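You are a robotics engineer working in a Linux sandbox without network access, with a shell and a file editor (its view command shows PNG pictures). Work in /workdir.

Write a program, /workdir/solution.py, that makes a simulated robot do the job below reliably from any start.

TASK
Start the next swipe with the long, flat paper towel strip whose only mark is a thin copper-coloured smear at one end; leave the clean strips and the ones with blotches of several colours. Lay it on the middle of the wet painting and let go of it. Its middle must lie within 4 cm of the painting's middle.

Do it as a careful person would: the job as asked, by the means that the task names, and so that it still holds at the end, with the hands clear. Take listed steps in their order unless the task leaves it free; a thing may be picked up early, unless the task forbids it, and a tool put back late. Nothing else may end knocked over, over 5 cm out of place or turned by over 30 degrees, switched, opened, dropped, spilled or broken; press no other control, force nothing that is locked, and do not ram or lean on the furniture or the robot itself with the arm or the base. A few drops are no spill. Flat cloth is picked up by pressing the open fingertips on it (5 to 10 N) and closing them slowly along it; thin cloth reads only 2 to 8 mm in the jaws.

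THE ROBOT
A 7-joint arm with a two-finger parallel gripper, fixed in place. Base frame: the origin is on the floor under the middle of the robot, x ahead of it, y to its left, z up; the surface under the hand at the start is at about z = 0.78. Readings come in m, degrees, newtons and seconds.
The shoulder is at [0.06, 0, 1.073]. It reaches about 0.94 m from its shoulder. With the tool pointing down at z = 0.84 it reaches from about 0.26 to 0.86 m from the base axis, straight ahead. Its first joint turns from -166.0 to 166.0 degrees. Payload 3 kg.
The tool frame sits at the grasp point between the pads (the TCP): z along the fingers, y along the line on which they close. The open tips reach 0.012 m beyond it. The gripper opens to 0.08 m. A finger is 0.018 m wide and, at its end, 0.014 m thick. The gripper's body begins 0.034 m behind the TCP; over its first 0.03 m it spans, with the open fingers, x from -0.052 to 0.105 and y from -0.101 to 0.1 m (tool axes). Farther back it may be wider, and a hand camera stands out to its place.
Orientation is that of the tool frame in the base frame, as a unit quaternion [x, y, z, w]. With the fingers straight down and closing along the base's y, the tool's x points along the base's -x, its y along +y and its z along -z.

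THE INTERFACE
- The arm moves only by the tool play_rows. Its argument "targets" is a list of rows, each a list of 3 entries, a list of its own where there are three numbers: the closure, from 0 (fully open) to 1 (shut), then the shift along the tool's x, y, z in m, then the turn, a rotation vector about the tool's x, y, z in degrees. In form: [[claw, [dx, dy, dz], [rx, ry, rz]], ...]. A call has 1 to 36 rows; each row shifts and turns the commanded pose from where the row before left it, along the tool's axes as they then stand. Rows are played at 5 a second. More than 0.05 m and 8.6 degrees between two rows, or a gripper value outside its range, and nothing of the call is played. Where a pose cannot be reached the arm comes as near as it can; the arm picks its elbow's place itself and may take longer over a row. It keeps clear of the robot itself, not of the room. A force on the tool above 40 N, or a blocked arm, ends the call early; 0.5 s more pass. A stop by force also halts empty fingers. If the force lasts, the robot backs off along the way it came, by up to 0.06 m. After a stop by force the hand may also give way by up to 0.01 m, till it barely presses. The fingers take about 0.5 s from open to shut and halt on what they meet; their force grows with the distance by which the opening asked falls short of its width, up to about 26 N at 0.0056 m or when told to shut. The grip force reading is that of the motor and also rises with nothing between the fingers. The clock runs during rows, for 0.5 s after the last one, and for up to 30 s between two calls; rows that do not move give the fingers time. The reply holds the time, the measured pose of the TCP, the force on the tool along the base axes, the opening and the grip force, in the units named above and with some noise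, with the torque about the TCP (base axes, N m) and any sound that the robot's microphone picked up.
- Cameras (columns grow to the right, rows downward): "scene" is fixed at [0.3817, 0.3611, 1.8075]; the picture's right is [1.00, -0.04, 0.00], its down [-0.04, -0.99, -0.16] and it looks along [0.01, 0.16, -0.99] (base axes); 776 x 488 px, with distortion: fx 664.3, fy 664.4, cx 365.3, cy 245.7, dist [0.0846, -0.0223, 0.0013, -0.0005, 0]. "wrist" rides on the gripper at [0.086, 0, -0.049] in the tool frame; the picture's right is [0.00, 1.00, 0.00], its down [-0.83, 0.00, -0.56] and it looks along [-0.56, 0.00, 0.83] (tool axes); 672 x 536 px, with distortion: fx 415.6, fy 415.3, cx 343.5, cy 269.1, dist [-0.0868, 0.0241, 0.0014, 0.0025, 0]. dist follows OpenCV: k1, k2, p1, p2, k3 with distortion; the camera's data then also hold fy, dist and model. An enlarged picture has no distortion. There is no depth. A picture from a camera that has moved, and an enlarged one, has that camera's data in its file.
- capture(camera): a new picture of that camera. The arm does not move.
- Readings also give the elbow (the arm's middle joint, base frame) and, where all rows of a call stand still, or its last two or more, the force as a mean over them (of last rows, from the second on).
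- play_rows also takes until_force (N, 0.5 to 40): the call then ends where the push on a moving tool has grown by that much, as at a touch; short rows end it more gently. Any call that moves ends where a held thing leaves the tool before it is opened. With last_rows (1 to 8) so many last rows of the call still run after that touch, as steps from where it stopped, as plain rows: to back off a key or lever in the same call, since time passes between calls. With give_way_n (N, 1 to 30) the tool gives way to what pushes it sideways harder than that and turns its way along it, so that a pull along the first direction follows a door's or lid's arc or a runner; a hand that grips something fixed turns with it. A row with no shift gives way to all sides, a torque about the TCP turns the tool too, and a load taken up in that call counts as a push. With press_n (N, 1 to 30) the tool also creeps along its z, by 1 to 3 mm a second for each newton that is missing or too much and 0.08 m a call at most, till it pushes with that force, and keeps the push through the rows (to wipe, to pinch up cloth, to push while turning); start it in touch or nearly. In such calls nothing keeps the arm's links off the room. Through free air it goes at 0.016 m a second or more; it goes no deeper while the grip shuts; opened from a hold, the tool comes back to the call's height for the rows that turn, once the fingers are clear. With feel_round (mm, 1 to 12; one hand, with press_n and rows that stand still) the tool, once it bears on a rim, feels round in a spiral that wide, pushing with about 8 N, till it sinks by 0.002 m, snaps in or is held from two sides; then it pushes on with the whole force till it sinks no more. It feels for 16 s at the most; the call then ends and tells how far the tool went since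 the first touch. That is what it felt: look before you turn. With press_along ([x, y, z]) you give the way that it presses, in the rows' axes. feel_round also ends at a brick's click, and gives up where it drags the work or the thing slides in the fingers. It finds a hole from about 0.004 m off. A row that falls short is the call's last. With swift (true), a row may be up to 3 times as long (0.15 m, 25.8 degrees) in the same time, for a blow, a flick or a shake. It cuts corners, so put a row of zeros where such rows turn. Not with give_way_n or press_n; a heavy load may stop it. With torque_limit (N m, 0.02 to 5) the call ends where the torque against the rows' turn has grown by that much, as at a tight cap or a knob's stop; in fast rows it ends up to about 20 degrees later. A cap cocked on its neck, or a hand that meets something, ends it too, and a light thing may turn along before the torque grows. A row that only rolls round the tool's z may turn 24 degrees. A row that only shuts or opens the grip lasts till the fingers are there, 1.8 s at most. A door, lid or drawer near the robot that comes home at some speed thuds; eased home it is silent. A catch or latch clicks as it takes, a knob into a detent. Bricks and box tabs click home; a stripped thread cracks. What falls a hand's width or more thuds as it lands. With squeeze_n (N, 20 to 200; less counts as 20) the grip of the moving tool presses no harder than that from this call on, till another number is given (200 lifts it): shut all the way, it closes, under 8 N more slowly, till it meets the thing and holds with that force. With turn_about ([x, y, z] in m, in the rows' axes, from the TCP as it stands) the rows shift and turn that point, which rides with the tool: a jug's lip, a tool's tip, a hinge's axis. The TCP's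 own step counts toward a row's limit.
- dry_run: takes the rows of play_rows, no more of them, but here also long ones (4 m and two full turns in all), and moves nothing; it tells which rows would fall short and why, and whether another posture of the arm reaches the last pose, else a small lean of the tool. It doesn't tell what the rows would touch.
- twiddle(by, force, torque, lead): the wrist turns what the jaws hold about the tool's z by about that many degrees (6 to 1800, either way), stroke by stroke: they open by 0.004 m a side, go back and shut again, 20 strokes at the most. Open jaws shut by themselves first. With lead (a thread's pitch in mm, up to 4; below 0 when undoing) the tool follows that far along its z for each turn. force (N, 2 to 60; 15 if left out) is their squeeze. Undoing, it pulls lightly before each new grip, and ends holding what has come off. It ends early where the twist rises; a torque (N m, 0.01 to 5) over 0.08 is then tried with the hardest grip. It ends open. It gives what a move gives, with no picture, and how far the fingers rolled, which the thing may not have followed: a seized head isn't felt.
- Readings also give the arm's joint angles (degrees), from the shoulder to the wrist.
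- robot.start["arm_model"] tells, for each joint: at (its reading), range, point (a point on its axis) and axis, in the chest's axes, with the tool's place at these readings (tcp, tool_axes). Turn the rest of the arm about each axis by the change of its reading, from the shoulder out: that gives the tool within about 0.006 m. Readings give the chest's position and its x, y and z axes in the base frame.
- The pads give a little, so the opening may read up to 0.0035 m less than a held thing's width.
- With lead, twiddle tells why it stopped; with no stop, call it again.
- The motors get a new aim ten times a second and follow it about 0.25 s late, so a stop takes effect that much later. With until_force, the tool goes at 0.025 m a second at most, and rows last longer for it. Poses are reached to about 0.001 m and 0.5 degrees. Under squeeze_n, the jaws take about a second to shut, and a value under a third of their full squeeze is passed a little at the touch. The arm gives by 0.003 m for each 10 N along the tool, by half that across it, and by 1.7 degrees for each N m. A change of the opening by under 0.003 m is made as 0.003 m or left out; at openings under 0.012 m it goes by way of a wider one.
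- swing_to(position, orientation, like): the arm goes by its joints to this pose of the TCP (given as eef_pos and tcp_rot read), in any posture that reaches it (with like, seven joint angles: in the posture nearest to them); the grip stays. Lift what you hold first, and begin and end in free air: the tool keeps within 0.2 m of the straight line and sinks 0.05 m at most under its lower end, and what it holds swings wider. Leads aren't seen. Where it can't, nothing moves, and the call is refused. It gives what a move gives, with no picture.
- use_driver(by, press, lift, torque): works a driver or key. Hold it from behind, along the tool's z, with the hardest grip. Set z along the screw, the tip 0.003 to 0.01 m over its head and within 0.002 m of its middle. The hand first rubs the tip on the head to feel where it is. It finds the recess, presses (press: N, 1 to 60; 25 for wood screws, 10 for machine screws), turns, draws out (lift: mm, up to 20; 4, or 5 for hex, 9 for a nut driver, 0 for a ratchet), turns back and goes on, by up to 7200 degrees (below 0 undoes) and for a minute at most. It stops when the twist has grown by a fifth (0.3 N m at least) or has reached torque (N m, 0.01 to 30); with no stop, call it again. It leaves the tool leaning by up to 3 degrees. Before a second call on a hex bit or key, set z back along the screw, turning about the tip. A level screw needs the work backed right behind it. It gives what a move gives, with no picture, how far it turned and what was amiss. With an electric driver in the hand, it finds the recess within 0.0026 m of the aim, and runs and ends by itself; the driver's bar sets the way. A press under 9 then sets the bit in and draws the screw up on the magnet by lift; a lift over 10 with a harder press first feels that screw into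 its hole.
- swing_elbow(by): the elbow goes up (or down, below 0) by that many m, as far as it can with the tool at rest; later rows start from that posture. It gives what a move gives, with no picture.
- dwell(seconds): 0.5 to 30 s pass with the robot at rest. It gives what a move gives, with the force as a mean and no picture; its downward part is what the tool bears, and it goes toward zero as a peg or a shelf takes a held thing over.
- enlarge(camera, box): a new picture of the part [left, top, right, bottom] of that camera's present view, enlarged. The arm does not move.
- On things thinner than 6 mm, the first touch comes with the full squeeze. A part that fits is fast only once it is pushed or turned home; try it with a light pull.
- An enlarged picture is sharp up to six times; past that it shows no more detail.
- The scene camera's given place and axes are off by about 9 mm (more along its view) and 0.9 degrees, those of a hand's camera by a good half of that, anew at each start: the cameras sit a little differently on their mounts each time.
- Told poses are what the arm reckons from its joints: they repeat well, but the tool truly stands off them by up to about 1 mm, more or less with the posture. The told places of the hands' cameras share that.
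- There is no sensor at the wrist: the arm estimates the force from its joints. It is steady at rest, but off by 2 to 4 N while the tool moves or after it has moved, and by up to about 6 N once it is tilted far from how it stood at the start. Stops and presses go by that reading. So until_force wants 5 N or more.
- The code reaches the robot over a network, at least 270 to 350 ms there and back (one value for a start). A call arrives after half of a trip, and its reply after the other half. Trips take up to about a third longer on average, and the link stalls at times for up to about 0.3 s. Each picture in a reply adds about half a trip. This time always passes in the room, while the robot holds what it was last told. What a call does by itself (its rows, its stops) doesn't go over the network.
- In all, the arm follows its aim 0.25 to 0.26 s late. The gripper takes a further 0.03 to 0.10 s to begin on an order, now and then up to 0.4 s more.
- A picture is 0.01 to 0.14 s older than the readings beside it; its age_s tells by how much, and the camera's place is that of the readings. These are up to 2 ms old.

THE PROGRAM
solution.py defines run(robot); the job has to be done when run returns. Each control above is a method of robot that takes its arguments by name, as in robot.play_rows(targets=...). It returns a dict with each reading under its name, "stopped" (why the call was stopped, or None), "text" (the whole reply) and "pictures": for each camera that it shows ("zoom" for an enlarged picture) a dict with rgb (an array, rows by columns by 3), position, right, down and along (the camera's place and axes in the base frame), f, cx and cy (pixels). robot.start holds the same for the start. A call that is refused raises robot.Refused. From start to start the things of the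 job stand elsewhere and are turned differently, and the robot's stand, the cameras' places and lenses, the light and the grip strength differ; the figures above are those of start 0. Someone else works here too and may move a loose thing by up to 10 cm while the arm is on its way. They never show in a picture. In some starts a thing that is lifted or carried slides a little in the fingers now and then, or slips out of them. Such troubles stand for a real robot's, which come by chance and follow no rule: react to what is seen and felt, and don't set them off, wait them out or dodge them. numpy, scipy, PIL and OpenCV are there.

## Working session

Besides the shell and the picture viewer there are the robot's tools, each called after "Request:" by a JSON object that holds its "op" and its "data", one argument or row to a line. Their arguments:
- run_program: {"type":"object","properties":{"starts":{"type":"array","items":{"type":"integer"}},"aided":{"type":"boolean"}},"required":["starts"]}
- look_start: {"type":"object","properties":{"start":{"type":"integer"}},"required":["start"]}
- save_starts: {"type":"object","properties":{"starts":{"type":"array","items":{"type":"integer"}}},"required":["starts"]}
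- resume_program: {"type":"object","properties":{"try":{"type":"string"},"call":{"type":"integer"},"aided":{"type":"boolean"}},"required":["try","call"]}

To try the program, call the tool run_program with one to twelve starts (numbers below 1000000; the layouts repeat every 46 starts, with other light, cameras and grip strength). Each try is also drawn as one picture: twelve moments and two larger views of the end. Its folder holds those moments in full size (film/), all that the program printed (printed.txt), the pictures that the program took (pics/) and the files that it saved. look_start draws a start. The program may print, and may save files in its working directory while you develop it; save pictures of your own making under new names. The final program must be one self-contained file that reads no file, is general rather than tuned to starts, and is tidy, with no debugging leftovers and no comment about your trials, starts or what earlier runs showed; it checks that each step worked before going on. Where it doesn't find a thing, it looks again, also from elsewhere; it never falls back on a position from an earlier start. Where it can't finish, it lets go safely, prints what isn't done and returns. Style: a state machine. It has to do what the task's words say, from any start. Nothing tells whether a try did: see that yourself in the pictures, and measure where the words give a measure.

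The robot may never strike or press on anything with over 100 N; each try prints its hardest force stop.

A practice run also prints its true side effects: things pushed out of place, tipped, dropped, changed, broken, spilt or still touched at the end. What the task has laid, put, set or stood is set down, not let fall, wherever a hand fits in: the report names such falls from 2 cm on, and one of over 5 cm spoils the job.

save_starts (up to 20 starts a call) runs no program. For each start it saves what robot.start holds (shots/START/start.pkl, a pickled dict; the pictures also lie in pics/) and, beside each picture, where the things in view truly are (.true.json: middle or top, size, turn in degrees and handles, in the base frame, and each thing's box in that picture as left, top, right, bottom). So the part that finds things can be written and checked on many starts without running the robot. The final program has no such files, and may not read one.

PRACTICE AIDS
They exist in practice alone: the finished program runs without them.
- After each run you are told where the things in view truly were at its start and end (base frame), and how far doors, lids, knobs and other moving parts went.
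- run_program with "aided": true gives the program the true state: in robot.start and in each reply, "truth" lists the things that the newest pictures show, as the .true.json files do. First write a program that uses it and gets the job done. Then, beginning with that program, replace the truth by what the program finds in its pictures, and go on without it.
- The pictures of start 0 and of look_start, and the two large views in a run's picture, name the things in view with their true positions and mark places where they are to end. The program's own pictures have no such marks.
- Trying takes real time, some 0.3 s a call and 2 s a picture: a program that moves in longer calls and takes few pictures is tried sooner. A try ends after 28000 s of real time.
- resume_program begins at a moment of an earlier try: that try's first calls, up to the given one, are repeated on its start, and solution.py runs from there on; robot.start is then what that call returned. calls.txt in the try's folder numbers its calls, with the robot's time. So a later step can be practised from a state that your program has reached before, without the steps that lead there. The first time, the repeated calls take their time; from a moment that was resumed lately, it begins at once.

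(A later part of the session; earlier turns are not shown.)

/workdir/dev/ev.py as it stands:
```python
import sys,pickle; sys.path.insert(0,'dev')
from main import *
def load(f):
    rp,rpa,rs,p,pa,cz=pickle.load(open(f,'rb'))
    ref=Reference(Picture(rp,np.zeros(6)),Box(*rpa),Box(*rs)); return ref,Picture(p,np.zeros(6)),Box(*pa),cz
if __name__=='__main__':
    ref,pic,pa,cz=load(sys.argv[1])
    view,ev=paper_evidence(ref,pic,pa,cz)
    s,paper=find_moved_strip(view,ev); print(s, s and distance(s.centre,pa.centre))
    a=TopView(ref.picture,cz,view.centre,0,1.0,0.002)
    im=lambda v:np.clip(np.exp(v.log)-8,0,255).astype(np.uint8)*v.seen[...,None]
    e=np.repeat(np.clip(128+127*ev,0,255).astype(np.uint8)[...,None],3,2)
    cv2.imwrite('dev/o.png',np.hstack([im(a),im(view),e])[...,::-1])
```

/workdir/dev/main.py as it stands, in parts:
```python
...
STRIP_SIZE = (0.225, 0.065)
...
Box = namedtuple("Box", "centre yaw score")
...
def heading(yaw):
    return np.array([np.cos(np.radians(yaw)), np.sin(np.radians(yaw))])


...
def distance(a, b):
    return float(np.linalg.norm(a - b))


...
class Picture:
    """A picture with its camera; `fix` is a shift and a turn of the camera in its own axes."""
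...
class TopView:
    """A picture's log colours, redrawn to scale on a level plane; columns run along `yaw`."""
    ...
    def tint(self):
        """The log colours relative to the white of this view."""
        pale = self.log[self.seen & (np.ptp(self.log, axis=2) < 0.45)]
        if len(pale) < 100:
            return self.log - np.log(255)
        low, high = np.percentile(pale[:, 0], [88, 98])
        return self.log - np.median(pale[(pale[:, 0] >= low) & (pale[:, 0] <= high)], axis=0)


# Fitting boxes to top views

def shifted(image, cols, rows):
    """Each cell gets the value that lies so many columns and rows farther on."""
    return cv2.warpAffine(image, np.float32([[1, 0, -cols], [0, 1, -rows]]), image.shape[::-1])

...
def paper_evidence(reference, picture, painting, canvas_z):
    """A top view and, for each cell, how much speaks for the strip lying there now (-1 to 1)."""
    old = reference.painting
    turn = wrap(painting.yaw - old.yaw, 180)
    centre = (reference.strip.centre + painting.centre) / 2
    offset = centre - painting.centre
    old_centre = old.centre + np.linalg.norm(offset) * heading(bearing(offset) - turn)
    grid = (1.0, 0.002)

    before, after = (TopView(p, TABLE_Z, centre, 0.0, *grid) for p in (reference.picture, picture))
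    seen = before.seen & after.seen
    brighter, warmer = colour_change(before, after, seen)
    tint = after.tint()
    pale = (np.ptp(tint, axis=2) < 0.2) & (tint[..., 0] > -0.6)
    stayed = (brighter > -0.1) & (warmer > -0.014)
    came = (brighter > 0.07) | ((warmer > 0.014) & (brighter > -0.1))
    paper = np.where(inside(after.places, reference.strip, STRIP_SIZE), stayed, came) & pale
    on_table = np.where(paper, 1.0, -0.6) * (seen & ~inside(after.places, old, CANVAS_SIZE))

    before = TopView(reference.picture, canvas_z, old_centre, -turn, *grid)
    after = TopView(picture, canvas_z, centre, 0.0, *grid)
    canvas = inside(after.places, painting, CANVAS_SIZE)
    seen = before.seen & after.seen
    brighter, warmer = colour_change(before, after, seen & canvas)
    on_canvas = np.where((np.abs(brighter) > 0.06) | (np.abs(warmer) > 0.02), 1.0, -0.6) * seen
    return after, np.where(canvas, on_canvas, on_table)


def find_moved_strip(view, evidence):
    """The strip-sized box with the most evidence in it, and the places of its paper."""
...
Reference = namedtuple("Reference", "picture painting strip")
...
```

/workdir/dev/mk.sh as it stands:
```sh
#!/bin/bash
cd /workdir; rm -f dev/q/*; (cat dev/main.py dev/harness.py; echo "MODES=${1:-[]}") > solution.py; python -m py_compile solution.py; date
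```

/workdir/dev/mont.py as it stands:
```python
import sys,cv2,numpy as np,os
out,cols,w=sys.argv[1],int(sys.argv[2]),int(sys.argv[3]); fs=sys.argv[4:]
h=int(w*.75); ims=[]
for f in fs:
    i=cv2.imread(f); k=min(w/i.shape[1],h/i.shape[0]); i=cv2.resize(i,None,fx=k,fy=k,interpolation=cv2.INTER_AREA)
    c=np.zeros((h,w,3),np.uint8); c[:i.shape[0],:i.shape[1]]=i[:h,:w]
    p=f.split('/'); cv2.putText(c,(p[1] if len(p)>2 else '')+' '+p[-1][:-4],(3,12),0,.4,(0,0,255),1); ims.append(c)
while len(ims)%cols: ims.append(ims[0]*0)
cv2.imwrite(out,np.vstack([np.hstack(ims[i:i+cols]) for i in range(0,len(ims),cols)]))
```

View /workdir/dev/o.png

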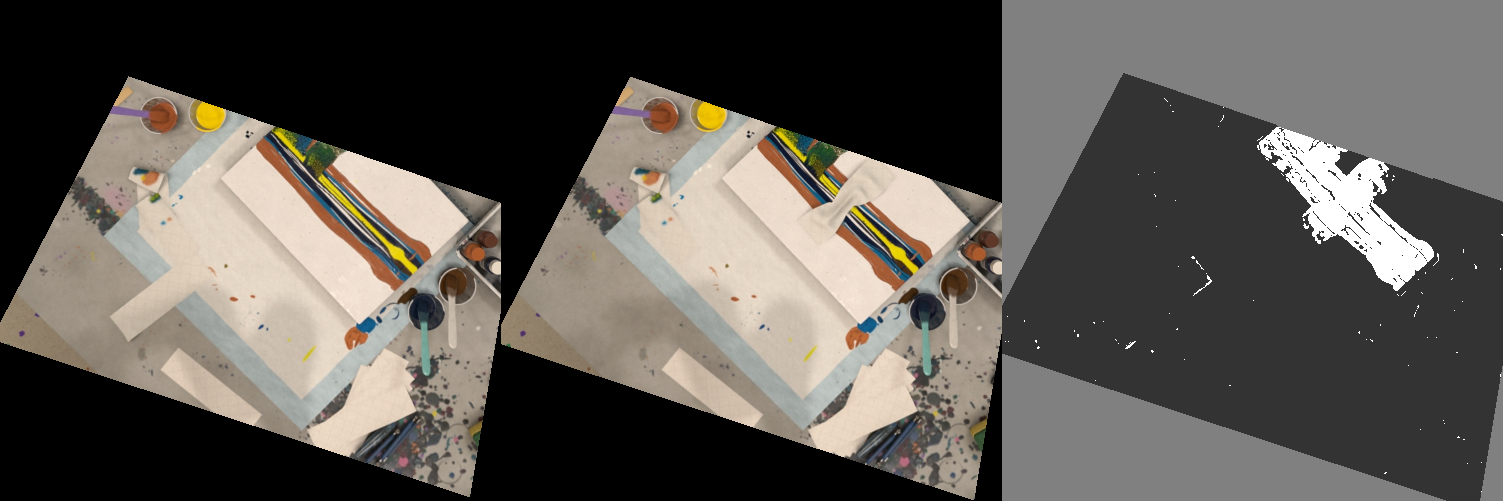

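```bash
cd /workdir; cat > dev/t.py <<'E'
from ev import *
ref,pic,pa,cz=load('runs/011_start20/ev1.pkl')
print(ref.picture.size,pic.size,ref.picture.focal,pic.focal,ref.picture.middle,pic.middle, ref.painting,pa)
a,b=[TopView(p,cz,pa.centre,pa.yaw,0.46,0.001) for p in (ref.picture,pic)]
im=lambda v:np.clip(np.exp(v.log)-8,0,255).astype(np.uint8)*v.seen[...,None]
d=np.clip(128+(b.log-a.log)*600,0,255).astype(np.uint8)
cv2.imwrite('dev/o.png',np.hstack([im(a),im(b),d])[...,::-1])
for r in range(150,310,8): print(r,im(a)[r,340:360].mean(0).round(),im(b)[r,340:360].mean(0).round())
E
PYTHONPATH=dev python dev/t.py
```

```text
Traceback (most recent call last):
  File "/workdir/dev/t.py", line 1, in <module>
    from ev import *
  File "/workdir/dev/ev.py", line 2, in <module>
    from main import *
  File "/workdir/dev/main.py", line 11, in <module>
    import cv2
ModuleNotFoundError: No module named 'cv2'
```

View /workdir/dev/o.png

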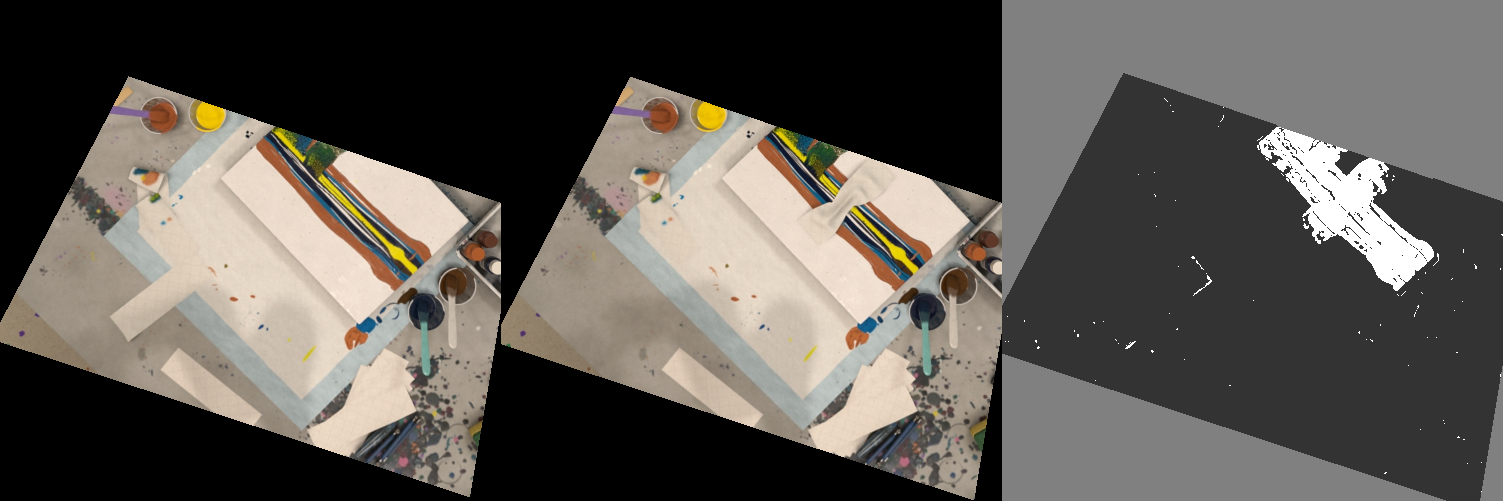

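```bash
cd /workdir; echo $PYTHONPATH; python dev/t.py
```

```text
[776 487] [776 487] [821.6 821.6] [816.7 816.7] [399.4 136.3] [402.9 138.3] Box(centre=array([0.5485307 , 0.67765253]), yaw=np.float64(-46.5), score=np.float32(0.6553216)) Box(centre=array([0.5485307 , 0.67765253]), yaw=np.float64(-46.5), score=np.float32(0.6553216))
150 [232. 217. 201.] [232. 216. 201.]
158 [233. 216. 201.] [233. 217. 201.]
166 [234. 218. 203.] [235. 218. 203.]
174 [234. 217. 202.] [234. 218. 202.]
182 [234. 217. 202.] [234. 218. 202.]
190 [234. 216. 199.] [236. 217. 200.]
198 [159.  89.  55.] [160.  90.  53.]
206 [139.  98.  81.] [132.  97.  79.]
214 [80. 79. 85.] [43. 44. 55.]
222 [38. 38. 50.] [25. 28. 45.]
230 [230. 208.   6.] [230. 206.   2.]
238 [50. 47. 34.] [39. 37. 32.]
246 [186. 176. 171.] [164. 154. 150.]
254 [49. 71. 93.] [25. 61. 86.]
262 [ 76. 103. 122.] [ 67. 100. 119.]
270 [168.  95.  58.] [168.  94.  55.]
278 [169.  99.  64.] [165.  93.  55.]
286 [247. 223. 204.] [245. 222. 205.]
294 [242. 225. 210.] [241. 225. 210.]
302 [242. 226. 211.] [240. 224. 208.]
```

View /workdir/dev/o.png

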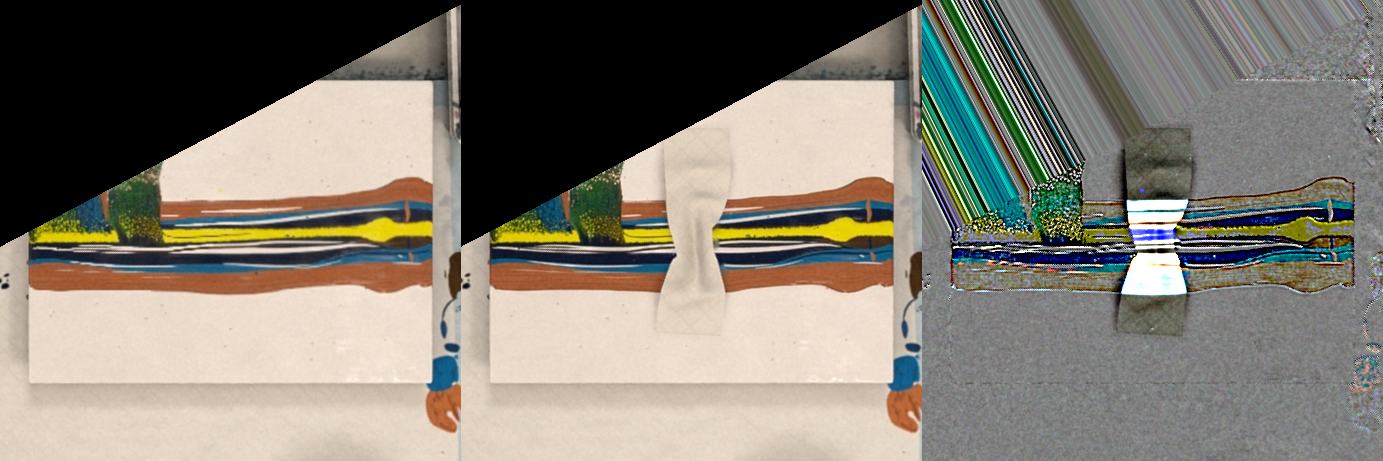

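```bash
cd /workdir; python - <<'E'
s=open('dev/main.py').read()
s=s.replace('''        return self.log - np.median(pale[(pale[:, 0] >= low) & (pale[:, 0] <= high)], axis=0)
''','''        return self.log - np.median(pale[(pale[:, 0] >= low) & (pale[:, 0] <= high)], axis=0)

    def pale(self):
        """The cells in broad patches that have the colour of paper, lit or shaded."""
        tint = self.tint()
        return ndimage.binary_opening((np.ptp(tint, axis=2) < 0.2) & (tint[..., 0] > -0.6),
                                      iterations=round(0.004 / self.step))
''')
s=s.replace('''    tint = after.tint()
    pale = (np.ptp(tint, axis=2) < 0.2) & (tint[..., 0] > -0.6)
    stayed''','''    stayed''')
s=s.replace("STRIP_SIZE), stayed, came) & pale\n","STRIP_SIZE), stayed, came) & after.pale()\n")
s=s.replace('''    on_canvas = np.where((np.abs(brighter) > 0.06) | (np.abs(warmer) > 0.02), 1.0, -0.6) * seen
''','''    paper = ((np.abs(brighter) > 0.04) | (np.abs(warmer) > 0.02)) & after.pale()
    on_canvas = np.where(paper, 1.0, -0.6) * seen
''')
open('dev/main.py','w').write(s)
E
cat > dev/ev.py <<'E'
import sys,pickle; sys.path.insert(0,'dev')
from main import *
def load(f):
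    rp,rpa,rs,p,pa,cz=pickle.load(open(f,'rb'))
    ref=Reference(Picture(rp,np.zeros(6)),Box(*rpa),Box(*rs)); return ref,Picture(p,np.zeros(6)),Box(*pa),cz
if __name__=='__main__':
    tiles=[]
    for f in sys.argv[1:]:
        ref,pic,pa,cz=load(f)
        view,ev=paper_evidence(ref,pic,pa,cz)
        s,paper=find_moved_strip(view,ev); print(f,s and (s.centre.round(4),round(s.yaw),round(float(s.score),2),len(paper),'miss',round(distance(s.centre,pa.centre),4)))
        im=np.ascontiguousarray(np.clip(np.exp(view.log)-8,0,255).astype(np.uint8)*view.seen[...,None])
        e=np.repeat(np.clip(128+127*ev,0,255).astype(np.uint8)[...,None],3,2)
        c=(s or pa).centre
        px=lambda p:np.round(view.half+(np.asarray(p)-view.centre)*[1,-1]/view.step).astype(np.int32)
        if s:
            q=[s.centre+a*STRIP_SIZE[0]/2*heading(s.yaw)+b*STRIP_SIZE[1]/2*heading(s.yaw+90) for a,b in((1,1),(1,-1),(-1,-1),(-1,1))]
            cv2.polylines(e,[px(q)],True,(255,0,0))
        u,v=np.clip(px(c),100,2*view.half-100)
        t=np.hstack([im[v-100:v+100,u-100:u+100],e[v-100:v+100,u-100:u+100]])
        cv2.putText(t,f[5:],(3,12),0,.4,(0,255,0)); tiles.append(t)
    while len(tiles)%3 and len(tiles)>3: tiles.append(tiles[0]*0)
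    cv2.imwrite('dev/o.png',np.vstack([np.hstack(tiles[i:i+3]) for i in range(0,len(tiles),3)])[...,::-1])
E
python dev/ev.py runs/011_start20/ev1.pkl; dev/mk.sh
```

```text
runs/011_start20/ev1.pkl (array([0.5529, 0.6791]), 42, 0.86, 3132, 'miss', 0.0046)
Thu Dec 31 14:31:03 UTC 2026
```

Request:
{"op": "run_program", "data": {
  "starts": [3,14,9,23,5,29]
}}

```text
start 3: the program ran to its end; ended at 73 s after 29 calls; force stops 0; side effects: none; picture: runs/012_start3/film.png
truly, at the start (base frame, m): copper-stained paper strip middle [0.202, 0.507, 0.781], its own corners [[0.312, 0.548, 0.782], [0.272, 0.601, 0.782], [0.093, 0.465, 0.78], [0.133, 0.413, 0.787]], 100% lying open; wet painting middle [0.523, 0.727, 0.801], turned 44.0 degrees; paper towel strip middle [0.304, 0.304, 0.78], its own corners [[0.372, 0.21, 0.78], [0.41, 0.256, 0.78], [0.236, 0.399, 0.78], [0.198, 0.352, 0.78]], 100% lying open; used paper strip middle [0.215, 0.65, 0.783], its own corners [[0.235, 0.571, 0.782], [0.283, 0.605, 0.782], [0.194, 0.728, 0.782], [0.149, 0.697, 0.782]], 100% lying open; drip pad middle [0.486, 0.626, 0.781], its own corners [[0.89, 0.618, 0.781], [0.478, 1.03, 0.781], [0.082, 0.634, 0.781], [0.494, 0.222, 0.781]], 100% lying open; used paper strip middle [0.184, 0.72, 0.785], its own corners [[0.158, 0.646, 0.782], [0.224, 0.65, 0.782], [0.195, 0.722, 0.784], [0.137, 0.754, 0.787]], 84% lying open; paper towel strip middle [0.614, 0.271, 0.78], its own corners [[0.674, 0.339, 0.78], [0.618, 0.361, 0.782], [0.555, 0.204, 0.78], [0.61, 0.181, 0.78]], 100% lying open; paper towel strip middle [0.617, 0.271, 0.782], its own corners [[0.705, 0.347, 0.781], [0.656, 0.381, 0.781], [0.528, 0.196, 0.78], [0.578, 0.162, 0.78]], 100%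 lying open; paper towel strip middle [0.613, 0.262, 0.781], its own corners [[0.686, 0.33, 0.781], [0.634, 0.36, 0.782], [0.54, 0.195, 0.78], [0.592, 0.165, 0.78]], 100% lying open; paper towel strip middle [0.62, 0.264, 0.783], its own corners [[0.727, 0.308, 0.78], [0.691, 0.356, 0.783], [0.512, 0.219, 0.78], [0.549, 0.171, 0.782]], 100% lying open; paper towel strip middle [0.618, 0.246, 0.785], its own corners [[0.732, 0.268, 0.791], [0.707, 0.321, 0.783], [0.504, 0.224, 0.78], [0.53, 0.17, 0.78]], 100% lying open; paper towel strip middle [0.629, 0.273, 0.782], its own corners [[0.731, 0.329, 0.78], [0.689, 0.373, 0.781], [0.527, 0.217, 0.781], [0.569, 0.173, 0.782]], 100% lying open; paper towel strip middle [0.638, 0.283, 0.781], its own corners [[0.719, 0.366, 0.78], [0.667, 0.396, 0.782], [0.556, 0.2, 0.781], [0.608, 0.17, 0.781]], 100% lying open
truly, at the end (base frame, m): copper-stained paper strip middle [0.52, 0.727, 0.827], its own corners [[0.609, 0.792, 0.821], [0.553, 0.827, 0.822], [0.426, 0.675, 0.823], [0.472, 0.627, 0.821]], 91% lying open; wet painting middle [0.523, 0.727, 0.801], turned 44.0 degrees; paper towel strip middle [0.304, 0.304, 0.78], its own corners [[0.372, 0.21, 0.78], [0.41, 0.256, 0.78], [0.236, 0.399, 0.78], [0.198, 0.352, 0.78]], 100% lying open; dial middle [0.58, -0.071, 0.828], turned to 0.0 degrees (shut 0.0, open 355.0); kitchen timer middle [0.58, -0.071, 0.797], turned 150.0 degrees; paper towel strip middle [0.618, 0.246, 0.785], its own corners [[0.732, 0.268, 0.791], [0.707, 0.321, 0.783], [0.504, 0.224, 0.78], [0.53, 0.17, 0.78]], 100% lying open; paper towel strip middle [0.613, 0.262, 0.781], its own corners [[0.686, 0.33, 0.781], [0.634, 0.36, 0.782], [0.54, 0.195, 0.78], [0.592, 0.165, 0.78]], 100% lying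 open; old paint brush middle [0.661, 0.221, 0.789], turned 42.0 degrees; paper towel strip middle [0.62, 0.264, 0.783], its own corners [[0.727, 0.308, 0.78], [0.691, 0.356, 0.783], [0.512, 0.219, 0.78], [0.549, 0.171, 0.782]], 100% lying open; ball stylus middle [0.656, 0.186, 0.786], turned 46.0 degrees; paper towel strip middle [0.614, 0.271, 0.78], its own corners [[0.674, 0.339, 0.78], [0.618, 0.361, 0.782], [0.555, 0.204, 0.78], [0.61, 0.181, 0.78]], 100% lying open; paper towel strip middle [0.617, 0.271, 0.782], its own corners [[0.705, 0.347, 0.781], [0.656, 0.381, 0.781], [0.528, 0.196, 0.78], [0.578, 0.162, 0.78]], 100% lying open; paper towel strip middle [0.629, 0.273, 0.782], its own corners [[0.731, 0.329, 0.78], [0.689, 0.373, 0.781], [0.527, 0.217, 0.781], [0.569, 0.173, 0.782]], 100% lying open; paper towel strip middle [0.638, 0.283, 0.781], its own corners [[0.719, 0.366, 0.78], [0.667, 0.396, 0.782], [0.556, 0.2, 0.781], [0.608, 0.17, 0.781]], 100% lying open; ball stylus middle [0.693, 0.202, 0.785], turned 50.0 degrees
truly, parts that move: torch igniter slides from 0 (shut) to 6 (open) mm: -0 at the start, -0 to -0 on the way, -0 at the end; dial turns from 0 (shut) to 355 (open) degrees: 0 at the start, 0 to 0 on the way, 0 at the end
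The strip's middle lies 0.5 cm from the painting's middle.
Done: the strip lies on the middle of the painting and the hand is clear.

start 14: the program ran to its end; ended at 68 s after 29 calls; force stops 0; side effects: none; picture: runs/012_start14/film.png
truly, at the start (base frame, m): copper-stained paper strip middle [0.238, 0.542, 0.781], its own corners [[0.347, 0.584, 0.782], [0.307, 0.636, 0.782], [0.128, 0.5, 0.78], [0.169, 0.449, 0.787]], 100% lying open; wet painting middle [0.56, 0.748, 0.801], turned -135.0 degrees; paper towel strip middle [0.339, 0.339, 0.78], its own corners [[0.407, 0.245, 0.78], [0.445, 0.291, 0.78], [0.271, 0.434, 0.78], [0.233, 0.387, 0.78]], 100% lying open; used paper strip middle [0.251, 0.685, 0.783], its own corners [[0.271, 0.607, 0.782], [0.318, 0.64, 0.782], [0.229, 0.763, 0.782], [0.185, 0.732, 0.782]], 100% lying open; used paper strip middle [0.219, 0.755, 0.785], its own corners [[0.193, 0.682, 0.782], [0.259, 0.685, 0.782], [0.231, 0.758, 0.784], [0.173, 0.789, 0.787]], 84% lying open; torch igniter middle [-0.053, 0.76, 0.908], slid to -0.0 (shut 0.0, open 0.006); torch gas knob middle [-0.071, 0.778, 0.936], turned to 0.0 degrees (shut 0.0, open 90.0); butane torch middle [-0.085, 0.792, 0.853], turned 135.0 degrees
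truly, at the end (base frame, m): copper-stained paper strip middle [0.554, 0.737, 0.827], its own corners [[0.651, 0.785, 0.821], [0.604, 0.831, 0.821], [0.456, 0.689, 0.826], [0.499, 0.641, 0.821]], 88% lying open; wet painting middle [0.56, 0.748, 0.801], turned -135.0 degrees; paper towel strip middle [0.339, 0.339, 0.78], its own corners [[0.407, 0.245, 0.78], [0.445, 0.291, 0.78], [0.271, 0.434, 0.78], [0.233, 0.387, 0.78]], 100% lying open; dial middle [0.615, -0.035, 0.828], turned to 0.0 degrees (shut 0.0, open 355.0); kitchen timer middle [0.615, -0.035, 0.797], turned 150.0 degrees; paper towel strip middle [0.654, 0.281, 0.785], its own corners [[0.767, 0.303, 0.791], [0.742, 0.357, 0.783], [0.539, 0.259, 0.78], [0.566, 0.205, 0.78]], 100% lying open; paper towel strip middle [0.648, 0.298, 0.781], its own corners [[0.721, 0.365, 0.781], [0.669, 0.395, 0.782], [0.575, 0.23, 0.78], [0.627, 0.2, 0.78]], 100% lying open
truly, parts that move: torch igniter slides from 0 (shut) to 6 (open) mm: -0 at the start, -0 to -0 on the way, -0 at the end; torch gas knob turns from 0 (shut) to 90 (open) degrees: 0 at the start, 0 to 0 on the way, 0 at the end; dial turns from 0 (shut) to 355 (open) degrees: 0 at the start, 0 to 0 on the way, 0 at the end
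The strip's middle lies 1.2 cm from the painting's middle.
Done: the strip lies on the middle of the painting and the hand is clear.

start 9: the program ran to its end; ended at 51 s after 18 calls; force stops 0; side effects: none; picture: runs/012_start9/film.png
truly, at the start (base frame, m): copper-stained paper strip middle [0.202, 0.507, 0.781], its own corners [[0.312, 0.548, 0.782], [0.272, 0.601, 0.782], [0.093, 0.465, 0.78], [0.133, 0.413, 0.787]], 100% lying open; wet painting middle [0.559, 0.622, 0.801], turned -131.0 degrees; paper towel strip middle [0.304, 0.304, 0.78], its own corners [[0.372, 0.21, 0.78], [0.41, 0.256, 0.78], [0.236, 0.399, 0.78], [0.198, 0.352, 0.78]], 100% lying open; paper towel strip middle [0.618, 0.246, 0.785], its own corners [[0.732, 0.268, 0.791], [0.707, 0.321, 0.783], [0.504, 0.224, 0.78], [0.53, 0.17, 0.78]], 100% lying open; paper towel strip middle [0.613, 0.262, 0.781], its own corners [[0.686, 0.33, 0.781], [0.634, 0.36, 0.782], [0.54, 0.195, 0.78], [0.592, 0.165, 0.78]], 100% lying open; paper towel strip middle [0.614, 0.272, 0.78], its own corners [[0.674, 0.339, 0.78], [0.618, 0.361, 0.782], [0.555, 0.204, 0.78], [0.61, 0.181, 0.78]], 100% lying open; paper towel strip middle [0.617, 0.271, 0.782], its own corners [[0.705, 0.347, 0.781], [0.656, 0.381, 0.781], [0.528, 0.196, 0.78], [0.578, 0.162, 0.78]], 100% lying open; paper towel strip middle [0.62, 0.264, 0.783], its own corners [[0.727, 0.308, 0.78], [0.691, 0.356, 0.783], [0.512, 0.219, 0.78], [0.549, 0.171, 0.782]], 100% lying open; paper towel strip middle [0.629, 0.273, 0.782], its own corners [[0.731, 0.329, 0.78], [0.689, 0.373, 0.781], [0.527, 0.217, 0.781], [0.569, 0.173, 0.782]], 100% lying open; old paint brush middle [0.661, 0.221, 0.789], turned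 42.0 degrees; paper towel strip middle [0.638, 0.283, 0.781], its own corners [[0.719, 0.366, 0.78], [0.667, 0.396, 0.782], [0.556, 0.2, 0.781], [0.608, 0.17, 0.781]], 100% lying open; ball stylus middle [0.656, 0.186, 0.786], turned 46.0 degrees; ball stylus middle [0.693, 0.202, 0.785], turned 50.0 degrees; ball stylus middle [0.704, 0.203, 0.783], turned 49.0 degrees; dial middle [0.58, -0.071, 0.828], turned to 0.0 degrees (shut 0.0, open 355.0); kitchen timer middle [0.58, -0.071, 0.797], turned 150.0 degrees
truly, at the end (base frame, m): copper-stained paper strip middle [0.202, 0.507, 0.781], its own corners [[0.312, 0.548, 0.782], [0.272, 0.601, 0.782], [0.093, 0.465, 0.78], [0.133, 0.413, 0.787]], 100% lying open; wet painting middle [0.559, 0.622, 0.801], turned -131.0 degrees; dial middle [0.58, -0.071, 0.828], turned to 0.0 degrees (shut 0.0, open 355.0); kitchen timer middle [0.58, -0.071, 0.797], turned 150.0 degrees; paper towel strip middle [0.304, 0.304, 0.78], its own corners [[0.372, 0.21, 0.78], [0.41, 0.256, 0.78], [0.236, 0.399, 0.78], [0.198, 0.352, 0.78]], 100% lying open; paper towel strip middle [0.618, 0.246, 0.785], its own corners [[0.732, 0.268, 0.791], [0.707, 0.321, 0.783], [0.504, 0.224, 0.78], [0.53, 0.17, 0.78]], 100% lying open; ball stylus middle [0.656, 0.186, 0.786], turned 46.0 degrees; old paint brush middle [0.661, 0.221, 0.789], turned 42.0 degrees; paper towel strip middle [0.613, 0.262, 0.781], its own corners [[0.686, 0.33, 0.781], [0.634, 0.36, 0.782], [0.54, 0.195, 0.78], [0.592, 0.165, 0.78]], 100% lying open; paper towel strip middle [0.62, 0.264, 0.783], its own corners [[0.727, 0.308, 0.78], [0.691, 0.356, 0.783], [0.512, 0.219, 0.78], [0.549, 0.171, 0.782]], 100% lying open; paper towel strip middle [0.614, 0.272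, 0.78], its own corners [[0.674, 0.339, 0.78], [0.618, 0.361, 0.782], [0.555, 0.204, 0.78], [0.61, 0.181, 0.78]], 100% lying open; paper towel strip middle [0.617, 0.271, 0.782], its own corners [[0.705, 0.347, 0.781], [0.656, 0.381, 0.781], [0.528, 0.196, 0.78], [0.578, 0.162, 0.78]], 100% lying open; water spray bottle middle [0.742, -0.106, 0.892], turned 75.0 degrees; paper towel strip middle [0.629, 0.273, 0.782], its own corners [[0.731, 0.329, 0.78], [0.689, 0.373, 0.781], [0.527, 0.217, 0.781], [0.569, 0.173, 0.782]], 100% lying open
truly, parts that move: dial turns from 0 (shut) to 355 (open) degrees: 0 at the start, 0 to 0 on the way, 0 at the end
Not done: the strip is not known to lie on the painting's middle, as the strip was not found.

start 23: the program ran to its end; ended at 64 s after 27 calls; force stops 0; side effects: none; picture: runs/012_start23/film.png
truly, at the start (base frame, m): copper-stained paper strip middle [0.507, -0.273, 0.781], its own corners [[0.548, -0.382, 0.782], [0.601, -0.343, 0.782], [0.465, -0.164, 0.78], [0.413, -0.204, 0.787]], 100% lying open; wet painting middle [0.691, -0.617, 0.801], turned -40.0 degrees; dial middle [-0.071, -0.651, 0.828], turned to 0.0 degrees (shut 0.0, open 355.0); paper towel strip middle [0.246, -0.689, 0.785], its own corners [[0.267, -0.803, 0.791], [0.321, -0.778, 0.783], [0.224, -0.575, 0.78], [0.17, -0.601, 0.78]], 100% lying open; old paint brush middle [0.221, -0.731, 0.789], turned -48.0 degrees; ball stylus middle [0.186, -0.727, 0.786], turned -44.0 degrees; paper towel strip middle [0.262, -0.683, 0.781], its own corners [[0.33, -0.757, 0.781], [0.36, -0.704, 0.782], [0.194, -0.61, 0.78], [0.165, -0.663, 0.78]], 100% lying open; kitchen timer middle [-0.071, -0.651, 0.797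], turned 60.0 degrees; paper towel strip middle [0.263, -0.691, 0.783], its own corners [[0.308, -0.798, 0.78], [0.356, -0.762, 0.783], [0.219, -0.583, 0.78], [0.171, -0.62, 0.782]], 100% lying open; paper towel strip middle [0.271, -0.687, 0.782], its own corners [[0.347, -0.776, 0.781], [0.381, -0.726, 0.781], [0.195, -0.599, 0.78], [0.162, -0.648, 0.78]], 100% lying open; paper towel strip middle [0.271, -0.685, 0.78], its own corners [[0.339, -0.745, 0.78], [0.361, -0.689, 0.782], [0.204, -0.625, 0.78], [0.181, -0.681, 0.78]], 100% lying open; paper towel strip middle [0.273, -0.7, 0.782], its own corners [[0.329, -0.802, 0.78], [0.372, -0.76, 0.781], [0.217, -0.598, 0.781], [0.173, -0.64, 0.782]], 100% lying open; ball stylus middle [0.202, -0.763, 0.785], turned -40.0 degrees; paper towel strip middle [0.283, -0.708, 0.781], its own corners [[0.366, -0.79, 0.78], [0.395, -0.738, 0.782], [0.2, -0.627, 0.781], [0.17, -0.679, 0.781]], 100% lying open; paper towel strip middle [0.304, -0.375, 0.78], its own corners [[0.21, -0.443, 0.78], [0.256, -0.481, 0.78], [0.398, -0.307, 0.78], [0.352, -0.269, 0.78]], 100% lying open; ball stylus middle [0.202, -0.774, 0.783], turned -41.0 degrees
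truly, at the end (base frame, m): copper-stained paper strip middle [0.693, -0.613, 0.827], its own corners [[0.742, -0.712, 0.821], [0.787, -0.665, 0.821], [0.653, -0.513, 0.821], [0.602, -0.553, 0.821]], 87% lying open; wet painting middle [0.691, -0.617, 0.801], turned -40.0 degrees; paper towel strip middle [0.304, -0.375, 0.78], its own corners [[0.21, -0.443, 0.78], [0.256, -0.481, 0.78], [0.398, -0.307, 0.78], [0.352, -0.269, 0.78]], 100% lying open; dial middle [-0.071, -0.651, 0.828], turned to 0.0 degrees (shut 0.0, open 355.0)
truly, parts that move: dial turns from 0 (shut) to 355 (open) degrees: 0 at the start, 0 to 0 on the way, 0 at the end; torch igniter slides from 0 (shut) to 6 (open) mm: -0 at the start, -0 to -0 on the way, -0 at the end; torch gas knob turns from 0 (shut) to 90 (open) degrees: 0 at the start, 0 to 0 on the way, 0 at the end
The strip's middle lies 0.5 cm from the painting's middle.
Done: the strip lies on the middle of the painting and the hand is clear.

start 5: the program ran to its end; ended at 68 s after 27 calls; force stops 0; side effects: none; picture: runs/012_start5/film.png
truly, at the start (base frame, m): copper-stained paper strip middle [0.238, 0.401, 0.781], its own corners [[0.347, 0.442, 0.782], [0.307, 0.495, 0.782], [0.128, 0.359, 0.78], [0.169, 0.307, 0.787]], 100% lying open; wet painting middle [0.581, 0.594, 0.801], turned 37.0 degrees; torch igniter middle [-0.053, 0.619, 0.908], slid to -0.0 (shut 0.0, open 0.006); torch gas knob middle [-0.071, 0.636, 0.936], turned to 0.0 degrees (shut 0.0, open 90.0); butane torch middle [-0.085, 0.651, 0.853], turned 135.0 degrees; used paper strip middle [0.251, 0.544, 0.783], its own corners [[0.271, 0.465, 0.782], [0.318, 0.499, 0.782], [0.229, 0.622, 0.782],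 [0.185, 0.591, 0.782]], 100% lying open; used paper strip middle [0.219, 0.614, 0.785], its own corners [[0.193, 0.54, 0.782], [0.259, 0.544, 0.782], [0.231, 0.616, 0.784], [0.173, 0.648, 0.787]], 84% lying open; wooden stirring stick middle [0.12, 0.785, 0.781], turned -139.0 degrees; wooden stirring stick middle [0.092, 0.802, 0.781], turned -134.0 degrees; silicone spatula middle [0.208, 0.778, 0.834], turned 175.0 degrees; paint cup middle [0.248, 0.774, 0.802], turned 135.0 degrees
truly, at the end (base frame, m): copper-stained paper strip middle [0.577, 0.595, 0.826], its own corners [[0.673, 0.65, 0.822], [0.622, 0.692, 0.821], [0.481, 0.552, 0.821], [0.521, 0.501, 0.821]], 88% lying open; wet painting middle [0.581, 0.594, 0.801], turned 37.0 degrees; paper towel strip middle [0.339, 0.198, 0.78], its own corners [[0.407, 0.104, 0.78], [0.445, 0.15, 0.78], [0.271, 0.292, 0.78], [0.233, 0.246, 0.78]], 100% lying open; dial middle [0.615, -0.177, 0.828], turned to 0.0 degrees (shut 0.0, open 355.0); paper towel strip middle [0.654, 0.14, 0.785], its own corners [[0.767, 0.162, 0.791], [0.742, 0.215, 0.783], [0.539, 0.118, 0.78], [0.566, 0.064, 0.78]], 100% lying open; kitchen timer middle [0.615, -0.177, 0.797], turned 150.0 degrees; paper towel strip middle [0.648, 0.156, 0.781], its own corners [[0.721, 0.224, 0.781], [0.669, 0.254, 0.782], [0.575, 0.088, 0.78], [0.627, 0.059, 0.78]], 100% lying open; paper towel strip middle [0.655, 0.158, 0.783], its own corners [[0.763, 0.202, 0.78], [0.726, 0.25, 0.783], [0.548, 0.113, 0.78], [0.584, 0.065, 0.782]], 100% lying open; paper towel strip middle [0.65, 0.165, 0.78], its own corners [[0.709, 0.233, 0.78], [0.654, 0.255, 0.782], [0.59, 0.098, 0.78], [0.646, 0.075, 0.78]], 100% lying open; paper towel strip middle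 [0.652, 0.165, 0.782], its own corners [[0.74, 0.241, 0.781], [0.691, 0.275, 0.781], [0.563, 0.09, 0.78], [0.613, 0.056, 0.78]], 100% lying open; old paint brush middle [0.696, 0.115, 0.789], turned 42.0 degrees; ball stylus middle [0.691, 0.08, 0.786], turned 46.0 degrees; paper towel strip middle [0.665, 0.167, 0.782], its own corners [[0.766, 0.223, 0.78], [0.725, 0.267, 0.781], [0.563, 0.111, 0.781], [0.604, 0.067, 0.782]], 100% lying open; paper towel strip middle [0.673, 0.177, 0.781], its own corners [[0.755, 0.26, 0.78], [0.702, 0.289, 0.782], [0.591, 0.094, 0.781], [0.644, 0.064, 0.781]], 100% lying open
truly, parts that move: torch igniter slides from 0 (shut) to 6 (open) mm: -0 at the start, -0 to -0 on the way, -0 at the end; torch gas knob turns from 0 (shut) to 90 (open) degrees: 0 at the start, 0 to 0 on the way, 0 at the end; dial turns from 0 (shut) to 355 (open) degrees: 0 at the start, 0 to 0 on the way, 0 at the end
The strip's middle lies 0.3 cm from the painting's middle.
Done: the strip lies on the middle of the painting and the hand is clear.

start 29: the program ran to its end; ended at 63 s after 27 calls; force stops 0; side effects: none; picture: runs/012_start29/film.png
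truly, at the start (base frame, m): copper-stained paper strip middle [0.451, 0.216, 0.781], its own corners [[0.558, 0.167, 0.782], [0.567, 0.233, 0.782], [0.344, 0.263, 0.78], [0.336, 0.198, 0.787]], 100% lying open; wet painting middle [0.938, 0.09, 0.801], turned 171.0 degrees; paper towel strip middle [0.38, 0.0, 0.78], its own corners [[0.361, -0.115, 0.78], [0.421, -0.109, 0.78], [0.399, 0.115, 0.78], [0.339, 0.109, 0.78]], 100% lying open; drip pad middle [0.736, 0.099, 0.781], its own corners [[1.016, -0.192, 0.781], [1.016, 0.39, 0.781], [0.456, 0.39, 0.781], [0.456, -0.192, 0.781]], 100% lying open; paper towel strip middle [0.576, -0.242, 0.78], its own corners [[0.666, -0.236, 0.78], [0.643, -0.181, 0.782], [0.486, -0.248, 0.78], [0.51, -0.303, 0.78]], 100% lying open; paper towel strip middle [0.578, -0.244, 0.782], its own corners [[0.694, -0.253, 0.781], [0.683, -0.194, 0.781], [0.462, -0.235, 0.78], [0.473, -0.294, 0.78]], 100% lying open; paper towel strip middle [0.569, -0.248, 0.781], its own corners [[0.668, -0.251, 0.781], [0.652, -0.193, 0.782], [0.469, -0.244, 0.78], [0.485, -0.302, 0.78]], 100% lying open; paper towel strip middle [0.575, -0.252, 0.783], its own corners [[0.682, -0.296, 0.78], [0.69, -0.237, 0.783], [0.467, -0.207, 0.78], [0.459, -0.267, 0.782]], 100% lying open; used paper strip middle [0.562, 0.308, 0.783], its own corners [[0.52, 0.238, 0.782], [0.577, 0.228, 0.782], [0.601, 0.378, 0.782], [0.548, 0.387, 0.782]], 100% lying open; paper towel strip middle [0.561, -0.263, 0.785], its own corners [[0.657, -0.328, 0.791], [0.677, -0.272, 0.783], [0.465, -0.198, 0.78], [0.445, -0.255, 0.78]], 100% lying open; paper towel strip middle [0.588, -0.252, 0.782], its own corners [[0.7, -0.284, 0.78], [0.701, -0.224, 0.781], [0.476, -0.219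, 0.781], [0.475, -0.279, 0.782]], 100% lying open; paper towel strip middle [0.601, -0.251, 0.781], its own corners [[0.717, -0.25, 0.78], [0.701, -0.192, 0.782], [0.485, -0.252, 0.781], [0.501, -0.31, 0.781]], 100% lying open; old paint brush middle [0.573, -0.311, 0.789], turned -3.0 degrees; ball stylus middle [0.545, -0.332, 0.786], turned 1.0 degrees; used paper strip middle [0.589, 0.379, 0.785], its own corners [[0.518, 0.346, 0.782], [0.568, 0.302, 0.782], [0.599, 0.373, 0.784], [0.58, 0.436, 0.787]], 84% lying open; silicone spatula middle [0.786, -0.209, 0.836], turned -143.0 degrees
truly, at the end (base frame, m): copper-stained paper strip middle [0.941, 0.087, 0.828], its own corners [[1.051, 0.058, 0.821], [1.028, 0.116, 0.821], [0.841, 0.124, 0.821], [0.834, 0.06, 0.833]], 85% lying open; wet painting middle [0.938, 0.09, 0.801], turned 171.0 degrees; paper towel strip middle [0.38, 0.0, 0.78], its own corners [[0.361, -0.115, 0.78], [0.421, -0.109, 0.78], [0.399, 0.115, 0.78], [0.339, 0.109, 0.78]], 100% lying open; dial middle [0.31, -0.46, 0.828], turned to 0.0 degrees (shut 0.0, open 355.0); kitchen timer middle [0.31, -0.46, 0.797], turned 105.0 degrees; paper towel strip middle [0.561, -0.263, 0.785], its own corners [[0.657, -0.328, 0.791], [0.677, -0.272, 0.783], [0.465, -0.198, 0.78], [0.445, -0.255, 0.78]], 100% lying open; paper towel strip middle [0.569, -0.248, 0.781], its own corners [[0.668, -0.251, 0.781], [0.652, -0.193, 0.782], [0.469, -0.244, 0.78], [0.485, -0.302, 0.78]], 100% lying open; old paint brush middle [0.573, -0.311, 0.789], turned -3.0 degrees; paper towel strip middle [0.575, -0.252, 0.783], its own corners [[0.682, -0.296, 0.78], [0.69, -0.237, 0.783], [0.467, -0.207, 0.78], [0.459, -0.267, 0.782]], 100% lying open; ball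 stylus middle [0.545, -0.332, 0.786], turned 1.0 degrees; paper towel strip middle [0.578, -0.244, 0.782], its own corners [[0.694, -0.253, 0.781], [0.683, -0.194, 0.781], [0.462, -0.235, 0.78], [0.473, -0.294, 0.78]], 100% lying open; paper towel strip middle [0.576, -0.242, 0.78], its own corners [[0.666, -0.236, 0.78], [0.643, -0.181, 0.782], [0.486, -0.248, 0.78], [0.51, -0.303, 0.78]], 100% lying open; paper towel strip middle [0.588, -0.252, 0.782], its own corners [[0.7, -0.284, 0.78], [0.701, -0.224, 0.781], [0.476, -0.219, 0.781], [0.475, -0.279, 0.782]], 100% lying open; paper towel strip middle [0.601, -0.251, 0.781], its own corners [[0.717, -0.25, 0.78], [0.701, -0.192, 0.782], [0.485, -0.252, 0.781], [0.501, -0.31, 0.781]], 100% lying open; ball stylus middle [0.583, -0.346, 0.785], turned 5.0 degrees; ball stylus middle [0.591, -0.354, 0.783], turned 4.0 degrees
truly, parts that move: dial turns from 0 (shut) to 355 (open) degrees: 0 at the start, 0 to 0 on the way, 0 at the end; torch igniter slides from 0 (shut) to 6 (open) mm: -0 at the start, -0 to -0 on the way, -0 at the end; torch gas knob turns from 0 (shut) to 90 (open) degrees: 0 at the start, 0 to 0 on the way, 0 at the end
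The strip's middle lies 0.5 cm from the painting's middle.
Done: the strip lies on the middle of the painting and the hand is clear.
```

```bash
cd /workdir; cat runs/012_start9/log.txt; ls runs/012_start9/pics/*.png; grep -h smear runs/012_start{3,14,23,5,29}/log.txt; python dev/mont.py dev/o.png 2 776 $(ls runs/012_start9/pics/*_zoom.png | head -3) $(ls runs/012_start9/pics/*_wrist.png | tail -2|head -1)
```

```text
  smear [0.2958 0.313 ] 1.07 inf
  smear [0.1958 0.513 ] 0.74 inf
survey t 0.0 [0.432  0.2212 1.012 ] op 0.08 P (array([0.5473, 0.624 ]), 48.5, 0.72) S None cz 0.8200 he 0.0000 lead 0.017  
  smear [0.2958 0.313 ] 1.06 inf
  smear [0.1958 0.5155] 0.77 inf
survey t 10.5 [0.3768 0.0432 1.0702] op 0.08 P (array([0.5483, 0.6248]), 48.5, 0.7) S None cz 0.8200 he 0.0000 lead 0.017  
  smear [0.2958 0.313 ] 1.07 inf
  smear [0.1958 0.5155] 0.77 inf
survey t 19.8 [0.0724 0.3205 1.0699] op 0.08 P (array([0.5483, 0.6257]), 48.5, 0.71) S None cz 0.8200 he 0.0000 lead 0.017  
survey t 29.9 [0.4223 0.1156 1.1692] op 0.08 P (array([0.5483, 0.6257]), 48.5, 0.71) S None cz 0.8200 he 0.0000 lead 0.017  
  smear [0.2008 0.513 ] 0.59 inf
  smear [0.6233 0.2455] 0.39 inf
survey t 36.1 [0.3155 0.2829 1.1702] op 0.08 P (array([0.5518, 0.6169]), 48.5, 0.56) S None cz 0.8200 he 0.0000 lead 0.017  
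  smear [0.2008 0.5105] 0.8 0.1323
survey t 42.7 [0.1406 0.3719 1.169 ] op 0.08 P (array([0.5553, 0.6159]), 49.0, 0.51) S None cz 0.8200 he 0.0000 lead 0.017  
runs/012_start9/pics/000_scene.png
runs/012_start9/pics/000_wrist.png
runs/012_start9/pics/001_scene.png
runs/012_start9/pics/002_zoom.png
runs/012_start9/pics/004_zoom.png
runs/012_start9/pics/006_scene.png
runs/012_start9/pics/007_zoom.png
runs/012_start9/pics/008_zoom.png
runs/012_start9/pics/011_scene.png
runs/012_start9/pics/012_zoom.png
runs/012_start9/pics/014_zoom.png
runs/012_start9/pics/016_wrist.png
runs/012_start9/pics/019_wrist.png
runs/012_start9/pics/022_wrist.png
  smear [0.0999 0.4531] 0.42 0.1136
  smear [0.1599 0.4956] 0.51 0.0393
  smear [0.3449 0.348 ] 1.1 0.1714
  smear [0.2424 0.548 ] 0.81 0.0047
  smear [ 0.3257 -0.3669] 1.14 inf
  smear [ 0.5257 -0.2644] 0.74 0.0054
  smear [0.3175 0.1671] 1.2 inf
  smear [0.2125 0.3721] 0.84 0.0073
  smear [0.6325 0.1096] 0.41 inf
  smear [0.442 0.239] 0.81 0.0077
  smear [ 0.557 -0.241] 0.38 inf
```

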